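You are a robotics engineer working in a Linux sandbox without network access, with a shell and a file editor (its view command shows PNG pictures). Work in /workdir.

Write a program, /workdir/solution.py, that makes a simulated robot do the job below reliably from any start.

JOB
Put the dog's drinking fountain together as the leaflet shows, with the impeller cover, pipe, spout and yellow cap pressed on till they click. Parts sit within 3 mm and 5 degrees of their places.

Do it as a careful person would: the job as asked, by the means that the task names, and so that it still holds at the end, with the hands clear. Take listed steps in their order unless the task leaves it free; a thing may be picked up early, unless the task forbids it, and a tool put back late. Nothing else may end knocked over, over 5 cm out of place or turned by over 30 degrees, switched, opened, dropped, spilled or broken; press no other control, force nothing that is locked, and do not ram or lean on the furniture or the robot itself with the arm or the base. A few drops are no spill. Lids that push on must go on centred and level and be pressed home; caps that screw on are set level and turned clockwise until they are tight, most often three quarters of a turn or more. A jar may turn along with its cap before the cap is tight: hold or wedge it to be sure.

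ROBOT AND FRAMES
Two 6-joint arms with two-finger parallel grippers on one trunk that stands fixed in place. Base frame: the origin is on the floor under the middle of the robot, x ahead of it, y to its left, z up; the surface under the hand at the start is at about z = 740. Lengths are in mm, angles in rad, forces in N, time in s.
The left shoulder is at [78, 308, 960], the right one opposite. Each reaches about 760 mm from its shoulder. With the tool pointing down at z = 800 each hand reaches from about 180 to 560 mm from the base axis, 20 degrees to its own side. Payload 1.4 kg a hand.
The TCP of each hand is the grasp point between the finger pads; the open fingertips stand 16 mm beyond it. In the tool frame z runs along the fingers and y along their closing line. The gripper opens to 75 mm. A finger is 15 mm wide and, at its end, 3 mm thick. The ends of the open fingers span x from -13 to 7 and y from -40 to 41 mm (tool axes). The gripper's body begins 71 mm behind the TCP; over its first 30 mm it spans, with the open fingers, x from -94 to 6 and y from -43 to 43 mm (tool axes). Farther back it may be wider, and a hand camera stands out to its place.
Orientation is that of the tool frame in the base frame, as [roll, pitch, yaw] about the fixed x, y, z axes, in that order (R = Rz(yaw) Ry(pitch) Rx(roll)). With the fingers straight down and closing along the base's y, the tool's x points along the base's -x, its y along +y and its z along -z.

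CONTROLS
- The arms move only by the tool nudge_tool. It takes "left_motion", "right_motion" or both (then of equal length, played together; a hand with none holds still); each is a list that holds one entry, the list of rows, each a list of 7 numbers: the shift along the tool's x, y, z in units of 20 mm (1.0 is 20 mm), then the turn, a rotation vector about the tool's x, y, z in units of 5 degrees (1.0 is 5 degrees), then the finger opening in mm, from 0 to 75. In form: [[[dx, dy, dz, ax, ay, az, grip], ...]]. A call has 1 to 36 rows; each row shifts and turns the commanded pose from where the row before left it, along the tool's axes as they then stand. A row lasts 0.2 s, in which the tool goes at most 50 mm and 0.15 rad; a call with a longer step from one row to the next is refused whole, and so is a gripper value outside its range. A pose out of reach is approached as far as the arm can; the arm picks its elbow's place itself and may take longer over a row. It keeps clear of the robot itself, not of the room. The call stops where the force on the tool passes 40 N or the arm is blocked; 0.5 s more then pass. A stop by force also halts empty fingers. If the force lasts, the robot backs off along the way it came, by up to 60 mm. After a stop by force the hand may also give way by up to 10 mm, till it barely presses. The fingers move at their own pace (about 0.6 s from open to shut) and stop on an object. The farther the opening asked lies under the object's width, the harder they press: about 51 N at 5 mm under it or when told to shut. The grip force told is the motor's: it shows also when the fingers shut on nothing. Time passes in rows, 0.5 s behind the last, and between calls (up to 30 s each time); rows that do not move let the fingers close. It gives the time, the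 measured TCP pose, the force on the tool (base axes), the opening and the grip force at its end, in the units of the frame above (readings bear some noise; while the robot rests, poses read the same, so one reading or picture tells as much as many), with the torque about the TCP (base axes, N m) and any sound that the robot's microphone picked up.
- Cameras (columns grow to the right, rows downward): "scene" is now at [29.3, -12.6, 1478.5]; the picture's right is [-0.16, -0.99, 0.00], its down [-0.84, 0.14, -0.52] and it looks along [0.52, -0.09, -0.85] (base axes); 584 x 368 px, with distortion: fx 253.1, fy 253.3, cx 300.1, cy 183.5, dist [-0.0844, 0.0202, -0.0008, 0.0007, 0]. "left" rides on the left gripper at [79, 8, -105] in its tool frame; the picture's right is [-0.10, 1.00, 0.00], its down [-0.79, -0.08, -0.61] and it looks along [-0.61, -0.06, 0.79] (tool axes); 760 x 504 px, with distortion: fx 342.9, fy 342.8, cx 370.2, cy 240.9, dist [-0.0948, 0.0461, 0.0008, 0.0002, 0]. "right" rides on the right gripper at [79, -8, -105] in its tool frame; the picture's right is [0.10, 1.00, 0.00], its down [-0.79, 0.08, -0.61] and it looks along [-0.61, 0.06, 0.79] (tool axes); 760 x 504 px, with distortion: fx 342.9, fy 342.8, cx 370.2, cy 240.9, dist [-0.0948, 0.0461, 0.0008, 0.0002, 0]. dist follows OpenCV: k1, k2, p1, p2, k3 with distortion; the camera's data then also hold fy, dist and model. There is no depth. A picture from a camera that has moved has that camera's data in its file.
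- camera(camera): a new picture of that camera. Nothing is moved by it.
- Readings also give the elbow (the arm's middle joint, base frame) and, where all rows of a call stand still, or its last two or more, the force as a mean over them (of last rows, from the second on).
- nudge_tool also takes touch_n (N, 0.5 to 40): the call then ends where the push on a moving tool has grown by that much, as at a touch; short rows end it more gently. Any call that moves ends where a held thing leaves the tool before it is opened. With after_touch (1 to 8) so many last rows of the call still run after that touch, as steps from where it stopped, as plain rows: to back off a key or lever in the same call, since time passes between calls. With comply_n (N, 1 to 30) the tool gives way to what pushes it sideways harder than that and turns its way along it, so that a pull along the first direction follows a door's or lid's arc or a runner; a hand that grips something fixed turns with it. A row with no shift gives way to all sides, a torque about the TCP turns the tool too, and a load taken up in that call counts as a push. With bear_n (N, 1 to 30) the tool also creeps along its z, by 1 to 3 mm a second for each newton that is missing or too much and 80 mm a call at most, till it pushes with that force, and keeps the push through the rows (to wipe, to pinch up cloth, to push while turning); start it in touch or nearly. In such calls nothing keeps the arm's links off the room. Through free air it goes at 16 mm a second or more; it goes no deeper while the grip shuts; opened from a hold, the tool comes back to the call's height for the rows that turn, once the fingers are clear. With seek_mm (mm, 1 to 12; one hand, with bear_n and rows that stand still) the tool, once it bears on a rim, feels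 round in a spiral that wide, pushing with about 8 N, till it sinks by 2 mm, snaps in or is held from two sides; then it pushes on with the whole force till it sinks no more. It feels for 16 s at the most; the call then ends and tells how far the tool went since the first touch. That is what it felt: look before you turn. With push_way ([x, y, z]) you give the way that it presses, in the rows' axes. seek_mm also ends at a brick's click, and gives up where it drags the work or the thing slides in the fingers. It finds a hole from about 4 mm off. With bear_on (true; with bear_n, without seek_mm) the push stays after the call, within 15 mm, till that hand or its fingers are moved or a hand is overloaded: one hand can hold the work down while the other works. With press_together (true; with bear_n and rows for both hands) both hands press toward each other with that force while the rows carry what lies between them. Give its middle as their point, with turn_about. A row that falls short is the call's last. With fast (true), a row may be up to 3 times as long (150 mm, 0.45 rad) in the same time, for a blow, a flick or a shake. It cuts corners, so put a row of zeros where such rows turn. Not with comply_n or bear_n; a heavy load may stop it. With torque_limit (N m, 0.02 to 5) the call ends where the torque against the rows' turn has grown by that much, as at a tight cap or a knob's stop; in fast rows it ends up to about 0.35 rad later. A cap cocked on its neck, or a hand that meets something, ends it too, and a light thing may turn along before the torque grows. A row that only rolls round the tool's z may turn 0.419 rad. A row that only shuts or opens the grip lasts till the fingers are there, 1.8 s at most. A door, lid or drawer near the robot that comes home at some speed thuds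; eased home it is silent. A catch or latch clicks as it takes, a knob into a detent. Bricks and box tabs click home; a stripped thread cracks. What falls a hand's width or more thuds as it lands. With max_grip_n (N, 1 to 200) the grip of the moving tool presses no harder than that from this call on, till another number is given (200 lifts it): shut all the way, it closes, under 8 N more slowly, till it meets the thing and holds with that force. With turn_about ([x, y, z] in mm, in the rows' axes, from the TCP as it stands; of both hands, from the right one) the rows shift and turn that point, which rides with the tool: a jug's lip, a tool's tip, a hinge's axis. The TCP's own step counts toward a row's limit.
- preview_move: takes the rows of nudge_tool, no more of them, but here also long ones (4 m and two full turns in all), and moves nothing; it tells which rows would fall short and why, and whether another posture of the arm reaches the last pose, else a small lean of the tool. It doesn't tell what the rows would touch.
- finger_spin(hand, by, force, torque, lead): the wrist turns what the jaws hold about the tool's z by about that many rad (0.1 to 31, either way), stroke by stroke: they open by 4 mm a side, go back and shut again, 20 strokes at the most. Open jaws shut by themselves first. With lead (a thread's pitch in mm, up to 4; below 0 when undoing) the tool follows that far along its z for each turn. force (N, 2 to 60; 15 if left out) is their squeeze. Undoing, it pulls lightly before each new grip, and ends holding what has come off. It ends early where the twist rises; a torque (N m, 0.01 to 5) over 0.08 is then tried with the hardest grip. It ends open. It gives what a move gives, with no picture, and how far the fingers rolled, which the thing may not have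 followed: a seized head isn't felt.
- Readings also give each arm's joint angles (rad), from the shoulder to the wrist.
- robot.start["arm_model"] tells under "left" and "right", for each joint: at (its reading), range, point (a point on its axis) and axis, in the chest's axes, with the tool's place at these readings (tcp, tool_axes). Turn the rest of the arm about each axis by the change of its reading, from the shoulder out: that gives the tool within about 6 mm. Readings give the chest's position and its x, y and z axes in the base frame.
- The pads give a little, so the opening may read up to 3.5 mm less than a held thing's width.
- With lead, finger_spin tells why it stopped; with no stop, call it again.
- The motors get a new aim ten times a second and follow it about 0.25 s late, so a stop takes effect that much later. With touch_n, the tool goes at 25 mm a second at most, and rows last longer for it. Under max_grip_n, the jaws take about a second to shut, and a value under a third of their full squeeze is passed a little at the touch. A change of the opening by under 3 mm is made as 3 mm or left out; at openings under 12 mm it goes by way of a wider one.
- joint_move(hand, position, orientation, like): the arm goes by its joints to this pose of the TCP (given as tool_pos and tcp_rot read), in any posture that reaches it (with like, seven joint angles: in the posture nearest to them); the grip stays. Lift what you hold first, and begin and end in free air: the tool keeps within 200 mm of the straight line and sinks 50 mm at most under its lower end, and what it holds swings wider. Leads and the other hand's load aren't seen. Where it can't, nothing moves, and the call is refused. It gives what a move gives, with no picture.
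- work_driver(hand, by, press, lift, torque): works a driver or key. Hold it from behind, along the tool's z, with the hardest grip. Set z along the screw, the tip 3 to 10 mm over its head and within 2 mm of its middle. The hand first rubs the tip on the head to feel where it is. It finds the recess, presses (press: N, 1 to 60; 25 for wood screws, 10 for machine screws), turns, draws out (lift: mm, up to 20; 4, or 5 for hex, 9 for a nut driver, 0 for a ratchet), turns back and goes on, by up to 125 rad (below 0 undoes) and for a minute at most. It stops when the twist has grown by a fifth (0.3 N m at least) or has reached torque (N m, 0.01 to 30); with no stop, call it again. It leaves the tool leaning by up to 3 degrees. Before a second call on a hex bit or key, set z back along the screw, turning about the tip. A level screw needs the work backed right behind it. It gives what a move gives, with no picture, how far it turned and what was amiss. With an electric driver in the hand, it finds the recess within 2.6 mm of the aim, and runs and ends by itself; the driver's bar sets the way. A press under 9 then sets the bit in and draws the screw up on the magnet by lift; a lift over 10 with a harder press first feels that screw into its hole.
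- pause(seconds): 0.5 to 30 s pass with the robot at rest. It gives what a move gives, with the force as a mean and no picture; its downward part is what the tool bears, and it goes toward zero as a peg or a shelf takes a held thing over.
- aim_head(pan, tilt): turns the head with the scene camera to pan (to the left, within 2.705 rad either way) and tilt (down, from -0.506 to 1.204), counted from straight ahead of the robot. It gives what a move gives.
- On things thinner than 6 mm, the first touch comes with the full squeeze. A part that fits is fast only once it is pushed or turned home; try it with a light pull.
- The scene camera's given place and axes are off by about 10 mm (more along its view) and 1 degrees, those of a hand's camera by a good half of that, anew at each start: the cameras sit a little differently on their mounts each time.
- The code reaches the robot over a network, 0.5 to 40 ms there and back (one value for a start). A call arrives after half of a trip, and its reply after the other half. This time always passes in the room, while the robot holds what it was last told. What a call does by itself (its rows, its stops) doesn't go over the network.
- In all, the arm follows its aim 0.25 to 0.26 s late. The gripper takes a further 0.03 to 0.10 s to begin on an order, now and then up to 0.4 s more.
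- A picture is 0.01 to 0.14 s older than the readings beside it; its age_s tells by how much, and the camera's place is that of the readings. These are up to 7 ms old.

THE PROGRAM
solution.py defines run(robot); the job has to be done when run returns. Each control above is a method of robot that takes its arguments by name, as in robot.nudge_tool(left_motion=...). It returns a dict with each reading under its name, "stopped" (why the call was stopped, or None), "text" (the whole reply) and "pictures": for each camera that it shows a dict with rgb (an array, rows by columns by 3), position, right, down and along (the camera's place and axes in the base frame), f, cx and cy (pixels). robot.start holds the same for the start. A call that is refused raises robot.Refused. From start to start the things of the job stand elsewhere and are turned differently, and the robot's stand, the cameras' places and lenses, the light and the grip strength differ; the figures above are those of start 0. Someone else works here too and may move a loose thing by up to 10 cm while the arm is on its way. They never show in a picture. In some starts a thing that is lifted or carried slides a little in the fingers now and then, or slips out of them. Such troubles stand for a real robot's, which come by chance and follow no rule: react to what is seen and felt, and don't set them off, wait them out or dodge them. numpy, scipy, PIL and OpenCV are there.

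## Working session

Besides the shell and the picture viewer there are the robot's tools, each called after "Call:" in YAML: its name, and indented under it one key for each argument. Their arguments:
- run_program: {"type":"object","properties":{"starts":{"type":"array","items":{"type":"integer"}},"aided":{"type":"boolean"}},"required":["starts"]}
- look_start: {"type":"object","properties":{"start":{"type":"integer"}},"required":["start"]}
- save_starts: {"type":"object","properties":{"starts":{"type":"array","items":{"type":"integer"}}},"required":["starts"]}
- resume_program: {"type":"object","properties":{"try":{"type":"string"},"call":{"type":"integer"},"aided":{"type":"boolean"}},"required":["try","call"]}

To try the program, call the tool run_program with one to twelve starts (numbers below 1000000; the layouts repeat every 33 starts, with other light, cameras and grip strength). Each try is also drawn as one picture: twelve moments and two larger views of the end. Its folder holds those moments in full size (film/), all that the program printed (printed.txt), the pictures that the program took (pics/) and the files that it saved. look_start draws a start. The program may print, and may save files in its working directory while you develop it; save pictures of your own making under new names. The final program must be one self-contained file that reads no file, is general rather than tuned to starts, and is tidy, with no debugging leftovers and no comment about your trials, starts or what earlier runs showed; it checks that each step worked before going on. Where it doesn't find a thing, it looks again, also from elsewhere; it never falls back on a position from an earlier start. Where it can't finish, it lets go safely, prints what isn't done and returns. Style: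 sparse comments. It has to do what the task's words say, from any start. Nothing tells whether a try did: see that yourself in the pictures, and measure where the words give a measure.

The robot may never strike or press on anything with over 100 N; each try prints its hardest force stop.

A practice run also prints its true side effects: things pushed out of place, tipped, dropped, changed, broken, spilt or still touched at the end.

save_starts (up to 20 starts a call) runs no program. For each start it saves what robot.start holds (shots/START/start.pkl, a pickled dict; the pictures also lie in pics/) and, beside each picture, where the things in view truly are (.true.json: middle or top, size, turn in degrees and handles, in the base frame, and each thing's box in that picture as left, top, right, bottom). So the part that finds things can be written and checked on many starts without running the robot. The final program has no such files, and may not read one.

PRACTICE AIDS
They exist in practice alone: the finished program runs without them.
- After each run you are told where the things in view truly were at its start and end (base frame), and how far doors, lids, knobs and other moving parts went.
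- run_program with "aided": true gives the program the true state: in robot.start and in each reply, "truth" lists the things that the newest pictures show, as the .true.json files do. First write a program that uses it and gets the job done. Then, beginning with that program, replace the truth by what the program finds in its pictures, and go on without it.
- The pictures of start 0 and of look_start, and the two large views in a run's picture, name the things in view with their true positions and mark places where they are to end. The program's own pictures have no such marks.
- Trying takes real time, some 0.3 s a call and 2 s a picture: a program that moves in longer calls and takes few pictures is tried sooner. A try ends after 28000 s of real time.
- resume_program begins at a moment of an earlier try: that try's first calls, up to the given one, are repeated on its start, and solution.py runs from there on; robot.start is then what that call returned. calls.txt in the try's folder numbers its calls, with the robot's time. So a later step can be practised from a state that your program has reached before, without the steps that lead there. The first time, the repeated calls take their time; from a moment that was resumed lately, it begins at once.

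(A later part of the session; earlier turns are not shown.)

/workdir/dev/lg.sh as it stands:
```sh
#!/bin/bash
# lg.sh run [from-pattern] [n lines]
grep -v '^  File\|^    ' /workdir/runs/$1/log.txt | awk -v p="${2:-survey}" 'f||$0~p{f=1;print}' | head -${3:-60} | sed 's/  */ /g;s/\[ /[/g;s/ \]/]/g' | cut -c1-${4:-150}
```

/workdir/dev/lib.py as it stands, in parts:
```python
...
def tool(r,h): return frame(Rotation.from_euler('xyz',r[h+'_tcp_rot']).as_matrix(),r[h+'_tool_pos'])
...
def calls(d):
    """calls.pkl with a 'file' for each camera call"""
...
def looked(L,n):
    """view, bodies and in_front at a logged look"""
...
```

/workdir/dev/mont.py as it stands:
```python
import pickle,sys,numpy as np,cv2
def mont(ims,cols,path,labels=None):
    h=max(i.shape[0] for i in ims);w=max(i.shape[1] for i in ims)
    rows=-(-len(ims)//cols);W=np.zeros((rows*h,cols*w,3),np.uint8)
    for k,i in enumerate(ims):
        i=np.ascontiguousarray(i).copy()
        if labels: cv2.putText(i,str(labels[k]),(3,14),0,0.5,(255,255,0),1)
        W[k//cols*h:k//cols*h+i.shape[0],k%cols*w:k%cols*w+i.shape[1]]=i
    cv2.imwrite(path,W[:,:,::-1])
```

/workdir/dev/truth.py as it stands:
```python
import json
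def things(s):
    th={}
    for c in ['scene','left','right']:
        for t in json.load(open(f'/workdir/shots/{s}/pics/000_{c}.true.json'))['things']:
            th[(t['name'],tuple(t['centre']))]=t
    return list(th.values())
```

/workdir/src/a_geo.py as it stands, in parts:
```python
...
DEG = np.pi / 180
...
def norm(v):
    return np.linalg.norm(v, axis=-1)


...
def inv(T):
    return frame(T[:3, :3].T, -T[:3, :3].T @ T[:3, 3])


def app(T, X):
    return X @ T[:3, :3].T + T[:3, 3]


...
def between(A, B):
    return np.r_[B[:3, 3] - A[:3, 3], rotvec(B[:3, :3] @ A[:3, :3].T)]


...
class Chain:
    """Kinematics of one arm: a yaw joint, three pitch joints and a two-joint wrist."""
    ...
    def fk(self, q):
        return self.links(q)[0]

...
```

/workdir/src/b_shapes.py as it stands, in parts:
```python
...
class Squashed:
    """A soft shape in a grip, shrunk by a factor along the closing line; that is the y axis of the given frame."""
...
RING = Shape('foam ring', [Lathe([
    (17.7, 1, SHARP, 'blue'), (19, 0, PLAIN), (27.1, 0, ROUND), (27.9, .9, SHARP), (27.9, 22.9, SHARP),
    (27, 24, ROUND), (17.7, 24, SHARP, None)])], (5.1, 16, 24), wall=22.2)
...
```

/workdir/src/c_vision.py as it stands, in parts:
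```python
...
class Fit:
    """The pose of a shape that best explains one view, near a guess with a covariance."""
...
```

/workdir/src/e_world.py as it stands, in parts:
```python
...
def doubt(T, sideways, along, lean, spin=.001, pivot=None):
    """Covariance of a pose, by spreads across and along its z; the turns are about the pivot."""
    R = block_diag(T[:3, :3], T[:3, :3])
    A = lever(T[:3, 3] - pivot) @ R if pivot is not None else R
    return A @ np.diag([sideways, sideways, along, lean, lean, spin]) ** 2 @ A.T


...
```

```bash
cd /workdir; dev/lg.sh 016_start22 'look #204' 200 400 | grep 'find\|took\|TROUBLE\|BASIN\|plan [lr]' | sed 's/|.*//;s/stopped in row//' | cut -c1-110 | uniq | head -30; cat > dev/t39.py <<'E'
from lib import *
def show(d,ns,h):
    L=calls(d);c=Chain(L[0][2],h)
    for n in ns:
        r=L[n][2]
        if '_aim' in r and h+'_tool_pos' in r:
            T=tool(r,h);A=c.fk(r['_aim'][h]);b=between(T,A);print(n,'pos',T[:3,3].round(),'cmd-pos',b[:3].round(),'%.0fmm %.0fdeg'%(norm(b[:3]),norm(b[3:])/DEG),'F',r[h+'_ft_force'],'w',r[h+'_width'],str(r['stopped'])[:40])
show('016_start19',(110,111,112),'left');show('016_start16',(195,196),'left');show('016_start22',range(330,341),'right')
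L=calls('013_start17')
for n in [n for n in range(len(L)) if '_state' in L[n][2]]:
    st=L[n][2]['_state']
    if any(b[0]=='foam ring' and b[3]=='held' for b in st['bodies']):
        v,bs,front=looked(L,n);T=[b for b in bs if b.shape is RING][0].T;th=L[n][2]['truth'];th=th['things'] if isinstance(th,dict) else th
        c=np.array([t for t in th if t['name']=='foam ring'][0]['centre'],float)
        sc,s,f=max([(f.score,s,f) for s in np.arange(.7,1.01,.02) for f in [Fit(v,Squashed(RING,inv(T)@st['tool'],s),T,doubt(T,3,3,.04),[],front)]],key=lambda x:x[0]);it=inv(st['tool'])
        print(n,'w',st['width'],'s%.2f sc%.2f'%(s,sc),'fit',app(it@f.T,RING.middle).round(1),'true',app(it,c).round(1),'guess',app(it@T,RING.middle).round(1))
E
OMP_NUM_THREADS=1 python3 dev/t39.py
```

```text
 find ring [305.2 58.9 746.] t0.7 s0.42 true[-6.2 0.1 6.] t180
 plan right cost 0.9 lean 7 seat
 took #226 t277 w0.0
 TROUBLE it slipped from the fingers #227 t278
 plan right cost 0.7 lean 7 seat
 took #241 t289 w0.0
 TROUBLE it slipped from the fingers #242 t290
 plan right cost 0.6 lean 7 seat
 took #256 t311 w0.0
 TROUBLE it slipped from the fingers #257 t314
 find ring [304.2 54. 752.] t0.0 s0.72 MISS1 true[-5.2 5. 0.] t180
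 TROUBLE it is not where it was #261 t318
 find ring [299.1 60.3 751.1] t1.7 s0.44 true[-0.1 -1.3 0.9] t180
 plan right cost 0.6 lean 7 seat
 find ring [298.8 59.5 751.9] t1.3 s0.72 MISS1 true[0.2 -0.5 0.1] t180
 TROUBLE it is not where it was #281 t338
 find foam ring none
 TROUBLE it is not to be seen #299 t351
 find ring [297.5 56.8 749.2] t0.8 s0.67 true[1.5 2.2 2.8] t180
 plan right cost 0.9 lean 7 seat
 took #332 t398 w0.0
 TROUBLE it slipped from the fingers #333 t402
 find ring [297.6 58.3 753.8] t3.1 s0.37 true[1.4 0.7 -1.8] t180
 plan right cost 0.7 lean 7 seat
 TROUBLE  12 (right hand): the force on the tool passed its limit at 46 N (the readings are from after the sto
 plan right cost 0.7 lean 7 seat
 TROUBLE  12 (right hand): the arm was blocked (forearm on something outside); the commanded pose is now the m
 plan right cost 0.7 lean 7 seat
 TROUBLE it is out of reach #355 t426
 plan right cost 0.7 lean 7 seat
110 pos [448. -80. 792.] cmd-pos [-49.  51. -84.] 110mm 17deg F [1.8, -1.3, 19.7] w 32.4 None
111 pos [447. -79. 791.] cmd-pos [ -61.   63. -100.] 133mm 20deg F [0.8, -1.4, 25.4] w 32.4 None
112 pos [450. -83. 798.] cmd-pos [ -77.   81. -125.] 168mm 25deg F [-0.4, 1.7, 3.2] w 32.4 stopped in row 3 (left hand): the arm wa
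195 pos [351. -30. 880.] cmd-pos [-10.  16. -70.] 72mm 8deg F [1.8, -2.9, 22.7] w 12.1 None
196 pos [350. -30. 879.] cmd-pos [-13.  20. -82.] 86mm 9deg F [-0.9, -0.7, 27.1] w 12.1 None
330 pos [226. 214. 846.] cmd-pos [  15. -529. -355.] 637mm 162deg F [-0.6, -1.1, 0.0] w 22.0 None
331 pos [226. 214. 846.] cmd-pos [  15. -529. -355.] 637mm 162deg F [0.6, -1.0, -0.1] w 22.0 None
332 pos [226. 215. 845.] cmd-pos [  15. -530. -355.] 638mm 162deg F [0.0, 1.6, -0.2] w 0.0 None
333 pos [253.  87. 859.] cmd-pos [ -11. -271. -347.] 440mm 162deg F [0.3, 4.5, -0.6] w 0.0 None
334 pos [252.  87. 858.] cmd-pos [ -10. -271. -346.] 440mm 162deg F [0.0, 2.5, 0.0] w 0.0 None
335 pos [285.  68. 857.] cmd-pos [ -16. -226. -351.] 418mm 162deg F [-1.3, 2.2, -0.5] w 22.0 None
336 pos [290.  37. 874.] cmd-pos [ -27. -161. -370.] 405mm 163deg F [0.3, 0.9, 0.3] w 22.0 None
338 pos [364.  93. 853.] cmd-pos [  -5. -414. -284.] 502mm 140deg F [-2.2, -2.2, 6.0] w 21.6 stopped in row 12 (right hand): the forc
339 pos [399.  82. 844.] cmd-pos [-134. -297. -319.] 456mm 173deg F [-0.8, -0.1, 2.3] w 21.8 None
340 pos [462.  71. 838.] cmd-pos [-130. -274. -293.] 421mm 175deg F [-8.8, -4.8, 3.8] w 22.6 None
114 w 45.0 s0.82 sc0.84 fit [ 0.4  0.  19.6] true [ 1.2  0.8 20. ] guess [ 0.6  0.  12. ]
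```

```bash
cd /workdir && wc -l src/* && cat src/a_geo.py src/b_shapes.py
```

```text
  147 src/a_geo.py
  274 src/b_shapes.py
  181 src/c_vision.py
  104 src/d_arm.py
  166 src/e_world.py
  319 src/f_scene.py
  213 src/g_plan.py
  376 src/h_job.py
 1780 total
"""Puts the dog's drinking fountain together."""
from contextlib import suppress
from functools import lru_cache
from itertools import islice

import cv2
import numpy as np
from scipy import ndimage
from scipy.linalg import block_diag
from scipy.spatial.transform import Rotation

HANDS = ('left', 'right')
DEG = np.pi / 180
UP = np.array([0., 0., 1.])
DOWN = np.diag([-1., 1., -1.])


# ---------------------------------------------------------------- frames

def rod(v):
    return cv2.Rodrigues(np.asarray(v, float))[0]


def rotvec(R):
    return Rotation.from_matrix(R).as_rotvec()


def norm(v):
    return np.linalg.norm(v, axis=-1)


def unit(v):
    return v / (norm(v)[..., None] + 1e-12)


def skew(v):
    return np.cross(np.eye(3), v)


def frame(R=np.eye(3), p=(0, 0, 0)):
    T = np.eye(4)
    T[:3, :3], T[:3, 3] = R, p
    return T


def shift(*p):
    return frame(p=p)


def turn(axis, angle):
    return frame(rod(np.eye(3)[axis] * angle))


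def inv(T):
    return frame(T[:3, :3].T, -T[:3, :3].T @ T[:3, 3])


def app(T, X):
    return X @ T[:3, :3].T + T[:3, 3]


def nudged(T, x):
    """T shifted by x[:3] and turned about its own origin by x[3:], in the outer axes."""
    return frame(rod(x[3:]) @ T[:3, :3], T[:3, 3] + x[:3])


def between(A, B):
    return np.r_[B[:3, 3] - A[:3, 3], rotvec(B[:3, :3] @ A[:3, :3].T)]


def lever(d):
    """Carries a small motion over to a point that lies d away."""
    A = np.eye(6)
    A[:3, 3:] = -skew(d)
    return A


def tilt(T):
    return np.arccos(np.clip(T[2, 2], -1, 1))


def aligned(T, axis=UP):
    """T turned the shortest way till its z lies along axis."""
    c = np.cross(T[:3, 2], axis)
    if norm(c) < 1e-9:
        c = T[:3, 0] * 1e-9
    return frame(rod(c / norm(c) * np.arctan2(norm(c), T[:3, 2] @ axis)) @ T[:3, :3], T[:3, 3])


def pointing(p, heading, lean):
    """Tool pose with the fingers down, leaning forward along the heading."""
    return shift(*p) @ turn(2, heading) @ turn(1, -lean) @ frame(DOWN)


class Chain:
    """Kinematics of one arm: a yaw joint, three pitch joints and a two-joint wrist."""
    JOINTS = [0, 1, 3, 4, 5, 6]

    def __init__(self, start, hand):
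        m = start['arm_model'][hand]
        self.limits = np.array(m['range'])[self.JOINTS]
        self.axes = np.array(m['axis'])[self.JOINTS]
        self.points = np.array(m['point'])[self.JOINTS] + start['chest position']
        self.home = frame(Rotation.from_matrix(np.array(m['tool_axes']).T).as_matrix(),
                          np.add(m['tcp'], start['chest position']))
        self.home, self.axes, self.points = self.links(-np.array(m['at'])[self.JOINTS])
        self.axes, self.home[:3, :3] = np.rint(self.axes), np.rint(self.home[:3, :3])
        self.points[1:, 1] = self.points[0, 1]
        self.points[4] = self.points[5] = self.points[5, 0], self.points[0, 1], self.points[5, 2]
        self.base = self.points[0, :2]

    def links(self, q):
        T, axes, points = np.eye(4), [], []
        for a, p, angle in zip(self.axes, self.points, q):
            axes.append(T[:3, :3] @ a)
            points.append(app(T, p))
            R = rod(unit(a) * angle)
            T = T @ frame(R, p - R @ p)
        return T @ self.home, np.array(axes), np.array(points)

    def fk(self, q):
        return self.links(q)[0]

    def jacobian(self, q):
        T, axes, points = self.links(q)
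        return np.vstack([np.cross(axes, T[:3, 3] - points).T, axes.T])

    def ik(self, T, offsets=0.):
        """Joint angles for one pose or a stack of them, and the room (rad) to the nearest limit."""
        P, side = self.points, self.axes[0, 2]
        R = T[..., :3, :3]
        w = T[..., :3, 3] + R @ app(inv(self.home), P[5]) - [*self.base, P[1, 2]]
        yaw = np.arctan2(w[..., 1], w[..., 0])
        ahead = np.cos(yaw)[..., None] * R[..., 0, :] + np.sin(yaw)[..., None] * R[..., 1, :]
        across = np.cos(yaw) * R[..., 1, 2] - np.sin(yaw) * R[..., 0, 2]
        pitch = np.arctan2(ahead[..., 2], R[..., 2, 2]) % (2 * np.pi)
        pin = np.cos(pitch)[..., None] * ahead - np.sin(pitch)[..., None] * R[..., 2, :]
        upper, fore, palm = (complex(*(P[j] - P[i])[[2, 0]]) for i, j in ((1, 2), (2, 3), (3, 5)))
        goal = w[..., 2] + 1j * (np.hypot(w[..., 0], w[..., 1]) - P[1, 0] + P[0, 0]) - palm * np.exp(1j * pitch)
        c = (abs(goal) ** 2 - abs(upper) ** 2 - abs(fore) ** 2) / (2 * abs(upper * fore))
        bend = np.arccos(np.clip(c, -1, 1))
        elbow = bend - np.angle(fore / upper)
        shoulder = np.angle(goal / (upper + fore * np.exp(1j * elbow)))
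        q = np.stack([side * yaw, shoulder, elbow, pitch - shoulder - elbow, np.arccos(np.clip(side * across, -1, 1)),
                      np.arctan2(-side * pin[..., 1], pin[..., 0])], -1) - offsets
        room = np.minimum(q - self.limits[:, 0], self.limits[:, 1] - q).min(-1)
        return q, np.minimum(room, np.where(c < 1, bend / 2, 1 - c) - 0.15)


# ---------------------------------------------------------------- shapes

# Mean and spread of log(red / green), log(blue / green) and log(brightness), against the table.
COLOURS = {
    'sky': ((-.28, .19, -.6), (.11, .08, .45)),
    'black': ((.02, 0, -1.4), (.12, .14, .55)),
    'white': ((.01, -.01, 0), (.05, .06, .35)),
    'grey': ((.01, .03, -.6), (.05, .06, .3)),
    'steel': ((.01, .03, -.35), (.05, .06, .28)),
    'blue': ((-.5, .6, -.9), (.25, .2, .5)),
    'green': ((-.36, -.62, -1.2), (.2, .2, .55)),
    'teal': ((-.8, 0, -.85), (.3, .1, .5)),
    'yellow': ((.2, -1.2, -.6), (.12, .3, .5)),
    'wood': ((.24, -.48, -.3), (.08, .14, .4)),
    'table': ((0, 0, -.03), (.04, .05, .22)),
}
WAYS = 8
CHANNEL = {name: WAYS + i for i, name in enumerate(COLOURS)}
PLAIN, ROUND, SHARP = 0, 1, 2


class Lathe:
    """A solid of revolution. Rows (r, z, kind of edge[, colour from here on]) run out, up and back in."""

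    def __init__(self, rows, x=0.):
        self.at = np.array([x, 0., 0.])
        self.a = np.array([row[:2] for row in rows], float)
        self.edge = np.array([row[2] for row in rows])
        self.paint, colour = [], None
        for row in rows:
            colour = row[3] if len(row) > 3 else colour
            self.paint.append(CHANNEL.get(colour))
        self.d = np.roll(self.a, -1, 0) - self.a
        self.length = norm(self.d)
        self.normal = self.d[:, ::-1] * [1, -1] / self.length[:, None]
        self.convex = (np.roll(self.normal, 1, 0) * self.d).sum(1) < 0

    def features(self, eye, step):
        """Rows of point, tangent and channel (-1 on an edge, else its colour) that face the eye."""
        eye = eye - self.at
        rho, toward = np.hypot(*eye[:2]) + 1e-9, np.arctan2(eye[1], eye[0])
        limit = self.normal[:, 0] * self.a[:, 0] - self.normal[:, 1] * (eye[2] - self.a[:, 1])
        out = []

        def circle(r, gap):
            n = int(np.clip(2 * np.pi * r / gap, 6, 120))
            return (np.arange(n) + .5) * 2 * np.pi / n

        def facing(i, angle, by=0.):
            return self.normal[i, 0] * rho * np.cos(angle) > limit[i] + by

        def add(rz, angle, along, channel):
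            c, s = np.cos(angle + toward), np.sin(angle + toward)
            t = (-s, c, 0) if along is None else (along[0] * c, along[0] * s, along[1])
            out.append(np.stack(np.broadcast_arrays(rz[..., 0] * c, rz[..., 0] * s, rz[..., 1], *t, channel), -1))

        for i, rz in enumerate(self.a):
            if self.edge[i]:
                angle = circle(rz[0], step)
                below, above = facing(i - 1, angle), facing(i, angle)
                add(rz, angle[(below != above) & self.convex[i] | below & above & (self.edge[i] == SHARP)], None, -1)
            n = int(self.length[i] / step + .5)
            if n and self.edge[i] and self.edge[(i + 1) % len(self.a)] and abs(limit[i]) < self.normal[i, 0] * rho:
                side = np.arccos(limit[i] / (self.normal[i, 0] * rho))
                for angle in (side, -side):
                    add(rz + (np.arange(n)[:, None] + .5) / n * self.d[i], angle, unit(self.d[i]), -1)
            if self.paint[i] and self.length[i] > .6 * step:
                gap = max(step, self.a[:, 0].max() / 4)
                n = int(self.length[i] / gap) + 1
                for f in (np.arange(n) + .5) / n:
                    angle = circle(rz[0] + f * self.d[i, 0], gap)
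                    add(rz + f * self.d[i], angle[facing(i, angle, .25 * norm(eye))], None, self.paint[i])
        out = np.vstack(out)
        out[:, :3] += self.at
        return out

    def hides(self, eye, X, slack):
        """Whether the solid stands between the eye and each point."""
        e, D = eye - self.at, X - eye
        A, B, C = (D[:, :2] ** 2).sum(1)[:, None], (D[:, :2] @ e[:2])[:, None], e[:2] @ e[:2]
        nr, nz = self.normal.T
        k, dz = nr * self.a[:, 0] + nz * (self.a[:, 1] - e[2]), D[:, 2:]
        a, b = nr ** 2 * A - (nz * dz) ** 2, nr ** 2 * B + k * nz * dz
        flat = abs(nr) < 1e-6
        disc = np.where(flat, 0, b * b - a * (nr ** 2 * C - k ** 2))
        hidden = np.zeros(len(X), bool)
        with np.errstate(all='ignore'):
            for t in ((-b + np.sqrt(disc)) / a, (-b - np.sqrt(disc)) / a):
                r, z = np.sqrt(A * t * t + 2 * B * t + C) - self.a[:, 0], e[2] + t * dz - self.a[:, 1]
                along = nr * z - nz * r
                hidden |= ((t > 0) & (t < 1 - slack / norm(D)[:, None]) & (along >= 0) & (along <= self.length)
                           & (abs(nr * r + nz * z) < 1e-3) & (flat | (disc > 1e-7 * b * b))).any(1)
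        return hidden

    def distance(self, X):
        """From points to the solid; below zero inside it."""
        X = X - self.at
        p = np.c_[np.hypot(X[:, 0], X[:, 1]), X[:, 2]][:, None] - self.a
        f = np.clip((p * self.d).sum(2) / self.length ** 2, 0, 1)
        gap = norm(p - f[..., None] * self.d)[:, self.a[:, 0] * 2 + self.d[:, 0] > 0].min(1)
        crosses = ((p[..., 1] < 0) != (p[..., 1] < self.d[:, 1])) & ((p * self.normal).sum(2) * self.d[:, 1] < 0)
        return np.where(crosses.sum(1) % 2, -gap, gap)


class Shape:
    """A part: its solids, and the half width and band of heights where it is gripped; a ring is taken by its wall."""

    def __init__(self, name, lathes, grip=None, wall=0., lying=90 * DEG):
        self.name, self.lathes = name, lathes
        self.radius, self.height = lathes[0].a.max(0)
        self.middle = UP * self.height / 2
        self.reach = np.hypot(self.radius, self.height / 2)
        self.grip, self.wall, self.lying = grip, wall, lying

    def features(self, eye, step):
        F = np.vstack([lathe.features(eye, step) for lathe in self.lathes])
        return F[~self.hides(eye, F[:, :3], .4)]

    def hides(self, eye, X, slack):
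        return np.any([lathe.hides(eye, X, slack) for lathe in self.lathes], 0)

    def distance(self, X):
        return np.min([lathe.distance(X) for lathe in self.lathes], 0)

    def drum(self):
        """Points round its foot and its top."""
        a = np.arange(16) * np.pi / 8
        return np.vstack([np.c_[self.radius * np.cos(a), self.radius * np.sin(a), 0 * a + z] for z in (0, self.height)])

    def lowest(self, R):
        r, z = self.lathes[0].a.T
        return (z * R[2, 2] - r * np.hypot(R[2, 0], R[2, 1])).min()

    def resting(self, xy, floor, R=np.eye(3)):
        """Pose with the middle over xy and the lowest point on the floor."""
        return frame(R, [*(xy - (R @ self.middle)[:2]), floor - self.lowest(R)])


class Squashed:
    """A soft shape in a grip, shrunk by a factor along the closing line; that is the y axis of the given frame."""

    def __init__(self, shape, grip, factor):
        self.shape, self.middle = shape, shape.middle
        self.A = grip @ np.diag([1, factor, 1, 1]) @ inv(grip)

    def features(self, eye, step):
        F = self.shape.features(app(np.linalg.inv(self.A), eye), step)
        return np.c_[app(self.A, F[:, :3]), F[:, 3:6] @ self.A[:3, :3].T, F[:, 6]]


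class Board:
    """A drying board."""
    name, half, height, radius, reach = 'board', np.array([125., 135.]), 9., 184., 184.
    middle = UP * height / 2

    def features(self, eye, step):
        rows = [[x, y, self.height, 1, 0, 0, CHANNEL['wood']] for x in range(-105, 106, 35) for y in range(-105, 106, 35)]
        for out, along in ((0, 1), (1, 0)):
            for side in (1, -1):
                for at in np.arange(18 - self.half[along], self.half[along] - 18, 2 * step):
                    row = np.array([0, 0, self.height * (side * eye[out] < self.half[out] + 10), 0, 0, 0, -1.])
                    row[[out, along, 3 + along]] = side * self.half[out], at, 1
                    rows.append(row)
        return np.array(rows)

    def distance(self, X):
        d = abs(X - self.middle) - [*self.half, self.height / 2]
        return norm(np.maximum(d, 0)) + np.minimum(d.max(1), 0)


class Leaflet:
    """The sheet that leans back behind the parts: its outline, its dark band and its round picture."""
    rise, across = np.array([np.sin(.45), 0, np.cos(.45)]), np.array([0., 1., 0.])
    middle = 146 * rise

    def features(self, eye, step):
        rows = [(u, v, 1, 0, -1) for v in (3, 294) for u in range(-200, 201, 12)]
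        rows += [(u, v, 0, 1, -1) for u in (-210, 210) for v in range(8, 290, 10)]
        rows += [(u, v, 1, 0, -1) for v in (183, 246) for u in range(-195, 115, 16)]
        for a in np.arange(0, 6.2, .3):
            for r, channel in ((35, -1), (22, CHANNEL['grey'])):
                rows.append((r * np.cos(a) - 120, r * np.sin(a) + 46, -np.sin(a), np.cos(a), channel))
        rows, plane = np.array(rows), np.array([self.across, self.rise])
        return np.c_[rows[:, :2] @ plane, rows[:, 2:4] @ plane, rows[:, 4]]

    def distance(self, X):
        return np.max([X @ np.cross(self.rise, self.across), abs(X[:, 1]) - 210, X[:, 2] - 265], 0)


BOARD, LEAFLET = Board(), Leaflet()
SEAT_OFFSET = 52.
SEAT = [(21.5, 3.8, PLAIN), (24.4, 3.8, ROUND), (24.4, 9.6, SHARP), (22.7, 9.6, ROUND), (21.5, 7.8, SHARP)]
BASIN = Shape('basin', [Lathe([
    (0, 0, PLAIN), (86, 0, PLAIN), (87.6, 3, ROUND), (90.1, 6, ROUND, 'sky'), (94, 30, ROUND), (95.8, 79, ROUND),
    (95.8, 90, ROUND), (94.5, 92, SHARP), (91.4, 92, SHARP), (89.9, 66, SHARP), (82.9, 66, SHARP), (80, 12, PLAIN),
    (76, 8, PLAIN), (25.5, 8, ROUND), (25.5, 17, SHARP), (23.5, 17, ROUND), (21.7, 14.8, SHARP), (21.7, 8, PLAIN),
    (0, 8, PLAIN)])])
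MOTOR = Shape('motor', [Lathe([
    (0, 0, PLAIN, 'black'), (19.8, 0, ROUND), (20.5, .5, SHARP), (20.5, 23.7, SHARP), (12.5, 23.7, ROUND),
    (12.5, 26, ROUND), (11.5, 28, SHARP), (8.9, 28, SHARP), (7.9, 26.5, PLAIN), (7.9, 10, PLAIN), (0, 10, PLAIN)])],
    (20.8, 12, 23))
IMPELLER = Shape('impeller', [Lathe([
    (0, 0, PLAIN, 'black'), (6.5, 0, ROUND), (7.2, .6, SHARP), (7.2, 18.1, ROUND, 'white'), (11.1, 18.1, SHARP),
    (11.1, 20, ROUND), (8, 20, PLAIN), (8, 28, PLAIN), (0, 29, PLAIN)])], (11, 16, 28), lying=78 * DEG)
COVER = Shape('impeller cover', [Lathe([
    (13, 0, SHARP, 'grey'), (16.2, 0, ROUND), (16.9, .5, SHARP), (16.9, 17.4, ROUND), (15.6, 19, SHARP),
    (5.3, 19, SHARP), (5.3, 29.8, ROUND), (4.4, 31, ROUND, None), (3.2, 31, SHARP), (3.2, 17, PLAIN),
    (13, 17, PLAIN)])], (16.9, 5, 17))
RING = Shape('foam ring', [Lathe([
    (17.7, 1, SHARP, 'blue'), (19, 0, PLAIN), (27.1, 0, ROUND), (27.9, .9, SHARP), (27.9, 22.9, SHARP),
    (27, 24, ROUND), (17.7, 24, SHARP, None)])], (5.1, 16, 24), wall=22.2)
PIPE = Shape('pipe', [Lathe([
    (6, 0, SHARP, 'white'), (8.2, 0, ROUND), (8.8, .3, SHARP), (8.8, 75, ROUND), (7.6, 77, ROUND, None),
    (6.3, 77, SHARP)])], (8.8, 40, 70))
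PLATE = Shape('filter plate', [Lathe([
    (9.6, 2.3, SHARP, 'white'), (12, 0, PLAIN), (88, 0, PLAIN), (89, 3.2, ROUND), (89, 3.8, SHARP), (15, 3.8, SHARP),
    (15, 22.8, ROUND), (14, 24, SHARP, None), (9.6, 24, SHARP)]), Lathe(SEAT, SEAT_OFFSET), Lathe(SEAT, -SEAT_OFFSET)],
    (15, 9, 23))
FILTER = Shape('carbon filter', [Lathe([
    (0, 0, PLAIN, 'green'), (20, 0, ROUND), (20.9, 1, SHARP), (20.9, 16.7, SHARP), (19.5, 18, ROUND),
    (17.4, 18, SHARP, 'black'), (0, 18, PLAIN)])], (20.9, 7.5, 17))
DISH = Shape('dish', [Lathe([
    (9.8, 6.9, SHARP, 'steel'), (12, 0, PLAIN), (90, 0, PLAIN), (97.1, 5.9, ROUND), (97.1, 11.9, SHARP),
    (93, 11.9, PLAIN), (90, 8.2, PLAIN), (17.9, 8.2, SHARP), (17.9, 24.6, SHARP), (17.1, 26, ROUND, None),
    (9.8, 26, SHARP)])], (17.9, 11.5, 25))
SPOUT = Shape('spout', [Lathe([
    (0, 0, PLAIN, 'teal'), (24.6, 0, ROUND), (25.8, .7, SHARP), (25.8, 10.3, ROUND), (23.7, 14.8, ROUND),
    (21.8, 16, ROUND), (14.6, 19.5, ROUND), (4.8, 19.9, SHARP), (4.8, 26.5, ROUND), (3.9, 28, ROUND, None),
    (2.9, 28, SHARP), (2.9, 19, PLAIN), (0, 19, PLAIN)])], (25.8, 2.5, 11))
CAP = Shape('yellow cap', [Lathe([
    (0, 10, PLAIN), (5, 10, PLAIN), (5, 0, SHARP, 'yellow'), (9.9, 0, ROUND), (10.9, .7, SHARP), (10.9, 11.8, ROUND),
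    (9, 16, SHARP), (0, 16, PLAIN)])], (10.9, 3, 13))
DECKS = {PLATE: 69.8, DISH: 94.2}

TIP = 16.5
FINGER = [(TIP, -6, 2.5), (0, -23, 5.2), (-13, -38, 7.6), (-37, -62, 17.5), (-50, -88, 23), (-68, -88, 28)]
HAND = [(-94, 8, 46, -65, -101), (-80, -8, 36, -101, -240), (8, 66, 15, -100, -128), (64, 95, 22, -89, -122)]


def hand_blocks(width):
    """The fingers, body, wrist and camera as convex blocks of eight corners, in the tool frame."""
    blocks = [[(x, side * (width / 2 + y), z) for z, far, thick in pair for x in (7, far) for y in (0, thick)]
              for side in (1, -1) for pair in zip(FINGER, FINGER[1:])]
    blocks += [[(x, y, z) for z in (z0, z1) for x in (x0, x1) for y in (-half, half)] for x0, x1, half, z0, z1 in HAND]
    return np.array(blocks, float).reshape(-1, 2, 2, 2, 3)


@lru_cache(None)
def hand_points(width):
    points = []
    for block in hand_blocks(width):
        f = [np.linspace(0, 1, int(norm(np.diff(block, axis=i)).max() / 13) + 2) for i in range(3)]
        grid = np.einsum('ai,bj,ck,ijkx->abcx', *(np.c_[1 - t, t] for t in f), block)
        grid[1:-1, 1:-1, 1:-1] = np.nan
        points.append(grid[~np.isnan(grid[..., 0])])
    return np.vstack(points)


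class Fingers:
    """The edges of the open fingers, by which a hand's camera is placed on its mount."""
    LINES = [[(7, 2.3, 14), (7, 5.2, 0), (7, 7.6, -13), (7, 12.6, -24.6), (7, 18.6, -40), (7, 23.8, -52)],
             [(-2, 0, 14.6), (-15.5, .1, 2.2), (-25.3, .65, -8.6), (-35.1, 1.3, -19), (-45, 1.9, -30)],
             [(7, .3, TIP), (7, 1.8, TIP)]]
    middle, reach = np.zeros(3), 60.

    def __init__(self, width):
        lines = [np.add(line, [0, width / 2, 0]) * [1, side, 1] for line in self.LINES for side in (1, -1)]
        self.rows = np.array([[*(a + f * (b - a)), *unit(b - a), -1] for line in lines for a, b in zip(line, line[1:])
                              for f in np.linspace(.1, .9, 5)])

    def features(self, eye, step):
        return self.rows
```

```bash
cd /workdir && cat src/c_vision.py src/d_arm.py
```

```text
# ---------------------------------------------------------------- vision

class View:
    """One picture, with maps of its edges by direction and of its colours."""

    def __init__(self, picture, white=None):
        self.rgb = picture['rgb']
        self.focal = np.array([picture['f'], picture['fy']])
        self.centre = np.array([picture['cx'], picture['cy']])
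        self.dist = [float(k) for k in picture['dist']]
        self.T = frame(Rotation.from_matrix(np.c_[picture['right'], picture['down'], picture['along']]).as_matrix(),
                       picture['position'])
        self.size = np.array(self.rgb.shape[1::-1])
        self.open = np.ones(self.rgb.shape[:2], np.uint8)
        self.image = cv2.GaussianBlur(self.rgb.astype(np.float32), (0, 0), .7)
        self.maps = np.zeros((WAYS + len(COLOURS), *self.open.shape), np.uint8)
        self.map_edges()
        if white is not None:
            self.map_colours(white)

    def map_edges(self):
        smooth = cv2.GaussianBlur(self.image, (0, 0), .7)
        gx, gy = cv2.Sobel(smooth, -1, 1, 0, scale=1 / 8), cv2.Sobel(smooth, -1, 0, 1, scale=1 / 8)
        xx, xy, yy = (cv2.transform(a * b, np.ones((1, 3))) for a, b in ((gx, gx), (gx, gy), (gy, gy)))
        self.faint = 1.5 + 2 * np.sqrt(np.percentile((xx + yy)[::4, ::4], 30))
        for k in range(WAYS):
            c, s = np.float32([np.cos(k * np.pi / WAYS), np.sin(k * np.pi / WAYS)])
            across = c * c * xx + 2 * c * s * xy + s * s * yy
            strength = np.maximum(across - 2 * (xx + yy - across), 0) / (xx + yy + np.float32(self.faint ** 2))
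            self.maps[k] = 255 * cv2.GaussianBlur(strength, (0, 0), 1.)

    def tones(self, white):
        logs = np.log(cv2.GaussianBlur(self.image, (0, 0), 1.) / np.float32(white) + np.float32(.04))
        return cv2.transform(logs, np.array([[1, -1, 0], [0, -1, 1], [1 / 3, 1 / 3, 1 / 3]]))

    def map_colours(self, white):
        tones = self.tones(white)
        for name, (mean, spread) in COLOURS.items():
            off = cv2.transform(tones, np.c_[np.eye(3), -np.array(mean)] / np.array(spread)[:, None])
            self.maps[CHANNEL[name]] = 255 / (1 + cv2.transform(off * off, np.ones((1, 3)) / 5) ** 3)

    def project(self, X):
        Y = (X - self.T[:3, 3].astype(X.dtype)) @ self.T[:3, :3].astype(X.dtype)
        z = np.maximum(Y[..., 2], 1)
        x, y = Y[..., 0] / z, Y[..., 1] / z
        k1, k2, p1, p2, _ = self.dist
        r = np.minimum(x * x + y * y, 3)
        g = 1 + r * (k1 + k2 * r) + 2 * (p1 * y + p2 * x)
        return np.stack([x * g + p2 * r, y * g + p1 * r], -1) * self.focal.astype(X.dtype) + self.centre.astype(X.dtype)

    def cover(self, blocks, margin):
        """Marks what these convex blocks hide."""
        for block in blocks.reshape(len(blocks), -1, 3):
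            a, b = np.triu_indices(len(block), 1)
            X = np.linspace(block[a], block[b], 7).reshape(-1, 3)
            X = X[app(inv(self.T), X)[:, 2] > 12]
            if len(X):
                hull = cv2.convexHull(np.rint(self.project(X)).astype(np.int32))
                cv2.fillConvexPoly(self.open, hull, 0)
                cv2.polylines(self.open, [hull], True, 0, 2 * margin)

    def index(self, u):
        """Flat index of each pixel, and whether it lies in the picture."""
        x, y = (np.clip(u[..., i] + .5, 1, self.size[i] - 2).astype(np.int32) for i in (0, 1))
        return y * int(self.size[0]) + x, (x > 1) & (y > 1) & (x < self.size[0] - 2) & (y < self.size[1] - 2)

    def shows(self, X):
        i, inside = self.index(self.project(X))
        return inside & (self.open.ravel()[i] > 0)

    def faces(self, centre, reach):
        """Whether some of this ball may lie in the picture."""
        Y = app(inv(self.T), centre)
        return Y[2] > 0 and (abs(Y[:2]) < .6 * self.size / self.focal * Y[2] + 1.4 * reach).all()

    def peaks(self, u, n, reach):
        """Offsets along the normals n at which edges cross them, and how clear each is (0 to 1)."""
        offsets = np.arange(-reach - 1, reach + 1.1, .5)
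        line = u[:, None] + offsets[:, None] * n[:, None]
        left, middle, right = (cv2.remap(self.image, (line + a * n[:, None, ::-1] * [1, -1]).astype(np.float32), None,
                                         cv2.INTER_CUBIC, borderMode=cv2.BORDER_REPLICATE) for a in (-1.2, 0, 1.2))
        profile = (left + middle + right) / 3
        g = norm(profile[:, 2:] - profile[:, :-2])
        before, g, after = g[:, :-2], g[:, 1:-1], g[:, 2:]
        where = offsets[2:-2] + .25 * np.clip((before - after) / np.minimum(before - 2 * g + after, -1e-6), -1, 1)
        clear = g * g / (g * g + self.faint ** 2 + 2 * norm(left - right)[:, 2:-2] ** 2 / 2.4 ** 2)
        return where, clear * ((g > before) & (g >= after)) * (.4 + .6 * g / (g.max(1, keepdims=True) + 1e-6))


class Outline:
    """What a view would show of a shape in a pose: edge points with their normals, and coloured points."""

    def __init__(self, view, shape, T, others=(), in_front=None, pixels=4.):
        self.view, self.T = view, T
        eye = view.T[:3, 3]
        self.range = norm(app(T, shape.middle) - eye)
        F = shape.features(app(inv(T), eye), pixels * self.range / view.focal[0])
        X = app(T, F[:, :3])
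        seen = view.shows(X)
        if in_front:
            seen |= in_front(X) & view.index(view.project(X))[1]
        for other in others:
            back = inv(other.T)
            ray, to = unit(X - eye), app(other.T, other.shape.middle) - eye
            near = seen & (norm(np.cross(ray, to)) < other.shape.reach)
            if near.any():
                seen[near] = ~other.shape.hides(app(back, eye), app(back, X[near]), 1.5)
        self.edge = F[seen, 6] < 0
        self.count, self.total = self.edge.sum(), (F[:, 6] < 0).sum()
        self.share = self.count / max(self.total, 1)
        self.X = X[seen]
        self.u = view.project(self.X)
        self.slope = np.stack([view.project(self.X + .01 * e) - self.u for e in np.eye(3)], -1) / .01
        self.normal = unit(np.einsum('nij,nj->ni', self.slope, F[seen, 3:6] @ T[:3, :3].T))[:, ::-1] * [1, -1]
        way = np.rint(np.arctan2(self.normal[:, 1], self.normal[:, 0]) * WAYS / np.pi) % WAYS
        self.channel = np.where(self.edge, way, F[seen, 6]).astype(np.int32)
        self.motion = np.concatenate([self.slope, np.cross((self.X - T[:3, 3])[:, None], self.slope)], 2)
        self.weight = np.where(self.edge, 1 / max(self.count, 1), 1 / max(len(self.X) - self.count, 1))

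    def match(self, u, keep=slice(None), masked=True):
        """How well the picture bears out the edges and the colours at these pixels (each 0 to 1)."""
        i, ok = self.view.index(u)
        if masked:
            ok &= self.view.open.ravel()[i] > 0
        value = self.view.maps.ravel()[i + self.channel[keep] * self.view.open.size] * ok
        edge = self.edge[keep]
        return [value[..., k].sum(-1) / (255. * max(k.sum(), 1)) for k in (edge, ~edge)]

    def explore(self, prior, masked):
        """The small motion within the prior that matches best, by annealed sampling."""
        rng = np.random.default_rng(0)
        keep = rng.permutation(len(self.X))[:160]
        motion = self.motion[keep].reshape(-1, 6)
        spread, stiff = motion.T @ motion / len(motion), np.linalg.inv(prior)
        wide = np.sqrt(np.trace(spread @ prior))
        best, scatter = np.zeros((1, 6)), 1.7 * prior
        for n, pixels in ((int(np.clip(40 * wide ** 2, 300, 6000)), 2.), (900, 1.), (600, .5), (300, .5)):
            x = np.repeat(best, n // len(best), 0)
            x = np.vstack([best, x + rng.standard_normal(x.shape) @ np.linalg.cholesky(scatter).T])
            edges, colours = self.match(self.u[keep] + (x @ motion.T).reshape(len(x), -1, 2), keep, masked)
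            score = edges + .4 * colours - .004 * ((x @ stiff) * x).sum(1)
            best = x[np.argsort(-score)[:n // 100 + 5]]
            scatter = np.linalg.inv(2 * stiff + spread / pixels ** 2)
        return best[0]


class Fit:
    """The pose of a shape that best explains one view, near a guess with a covariance."""

    def __init__(self, view, shape, guess, prior, others=(), in_front=None, by_colour=.6):
        self.T, self.score, self.surprise = guess, 0., 0.
        stiff = np.linalg.inv(prior)
        for blur in (None, 1.5, .8):
            line = Outline(view, shape, self.T, others, in_front)
            self.count, self.total, self.share = line.count, line.total, line.share
            if line.count < 10:
                return
            if blur is None:
                self.T = nudged(guess, line.explore(prior, in_front is None))
                continue
            n = line.normal[line.edge]
            where, clear = view.peaks(line.u[line.edge], n, 4)
            slope = np.einsum('ni,nij->nj', n, line.motion[line.edge])
            x, gone = np.zeros(6), between(guess, self.T)
            for sigma in np.linspace(blur, .6 * blur + .2, 4):
                weight = clear * np.exp(-.5 * ((where - (slope @ x)[:, None]) / sigma) ** 2)
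                total = weight.sum(1)
                trust = total / (total + .2) * 4 / (1 + line.count / 50)
                self.information = slope.T @ (slope * trust[:, None])
                pull = slope.T @ (trust * (weight * where).sum(1) / (total + 1e-9))
                x = np.linalg.solve(self.information + stiff, pull - stiff @ gone)
            self.T = nudged(self.T, x)
        self.moved = between(guess, self.T)
        self.surprise = self.moved @ stiff @ self.moved
        self.support = weight.max(1).mean()
        self.colour = line.match(line.u, masked=False)[1] if line.count < len(line.X) else .7
        self.score = self.support * (1 - by_colour + by_colour * self.colour)
        self.range, self.ray = line.range, unit(app(self.T, shape.middle) - view.T[:3, 3])
        self.pull = stiff @ self.moved


# ---------------------------------------------------------------- arms

class Trouble(Exception):
    """A step did not work."""


class Arm:
    """Moves one arm through joint angles, leading each joint by the lag it has shown."""
    GIVE = np.array([1., 2., .6, .6, 2., 1.])
    STIFFNESS = np.array([80., 80., 80., 16., 11., 10.]) * 1000

    def __init__(self, link, hand):
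        self.link, self.hand = link, hand
        self.chain = Chain(link.robot.start, hand)
        self.aim, self.synced = self.q, False
        self.grip = 75.
        self.sag = np.zeros(6)
        self.friction = np.array([.003, .007, .005, .006, .004, .004])

    def read(self, name):
        return np.array(self.link.reading[f'{self.hand}_{name}'], float)

    @property
    def pose(self):
        return frame(Rotation.from_euler('xyz', self.read('tcp_rot')).as_matrix(), self.read('tool_pos'))

    @property
    def q(self):
        return self.chain.ik(self.pose)[0]

    @property
    def width(self):
        return float(self.read('width'))

    def send(self, aims, step, rest=0, **options):
        poses, last = [self.chain.fk(self.aim)], self.aim
        for aim in aims:
            d = between(poses[-1], self.chain.fk(aim))
            n = int(max(norm(d[:3]) / step, norm(d[3:]) * 330 / step, abs(aim - last).max() * 200 / step)) + 1
            poses += [self.chain.fk(q) for q in np.linspace(last, aim, n + 1)[1:]]
            last = aim
        steps = [inv(a) @ b for a, b in zip(poses, poses[1:])] + [np.eye(4)] * rest
        rows = [[*map(float, s[:3, 3] / 20), *map(float, rotvec(s[:3, :3]) / (5 * DEG)), self.grip] for s in steps]
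        self.aim = last
        for i in range(0, len(rows), 36):
            reply = self.link.call('nudge_tool', **{self.hand + '_motion': [rows[i:i + 36]]}, **options)
            if reply['stopped']:
                self.aim, self.synced = self.q + self.sag, False
                raise Trouble(reply['stopped'])

    def sync(self):
        """Makes the commanded pose known, which it isn't at first and after a stop. Only in free air."""
        T = self.chain.fk(self.aim)
        with suppress(self.link.robot.Refused):
            self.link.call('joint_move', hand=self.hand, position=T[:3, 3].tolist(), like=self.read('joint angles').tolist(),
                           orientation=Rotation.from_matrix(T[:3, :3]).as_euler('xyz').tolist())
            self.synced = True

    def lag(self, travel):
        return self.sag + np.clip(self.GIVE * travel, -self.friction, self.friction)

    def move(self, path, step=36., free=True):
        aims, travel = [], 0
        for a, b in zip([self.q, *path], path):
            travel = b - a + np.where(travel * (b - a) > 0, travel, 0)
            aims.append(b + self.lag(travel))
        self.send(aims, step)
        if free:
            q = self.q
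            travel = travel + q - path[-1]
            miss = self.aim - q - self.lag(travel)
            sense = np.sign(travel) * (abs(self.GIVE * travel) > self.friction)
            self.friction = np.clip(self.friction + 0.08 * sense * np.clip(miss, -.01, .01), .001, .025)
            self.sag = self.sag + 0.45 * miss

    def push(self, q, force):
        """Leans the aim so that the tool, held at q, pushes with this force."""
        self.send([q + self.sag + force @ self.chain.jacobian(q)[:3] / self.STIFFNESS], 9)

    def relax(self):
        self.send([self.q + self.sag], 20)

    def fingers(self, width, force=None):
        self.grip = float(np.clip(width, 0, 75))
        self.send([], 1, rest=1, **({'max_grip_n': force} if force else {}))


class Link:
    """The robot and its latest readings."""

    def __init__(self, robot):
        self.robot, self.reading, self.snaps = robot, robot.start, 0

    def call(self, control, **arguments):
        reply = getattr(self.robot, control)(**arguments)
        self.snaps += any(sound in str(reply.get('heard')) for sound in ('snap', 'click'))
        if control != 'camera':
            self.reading = reply
        return reply

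    def picture(self, hand):
        return self.call('camera', camera=hand)['pictures'][hand]
```

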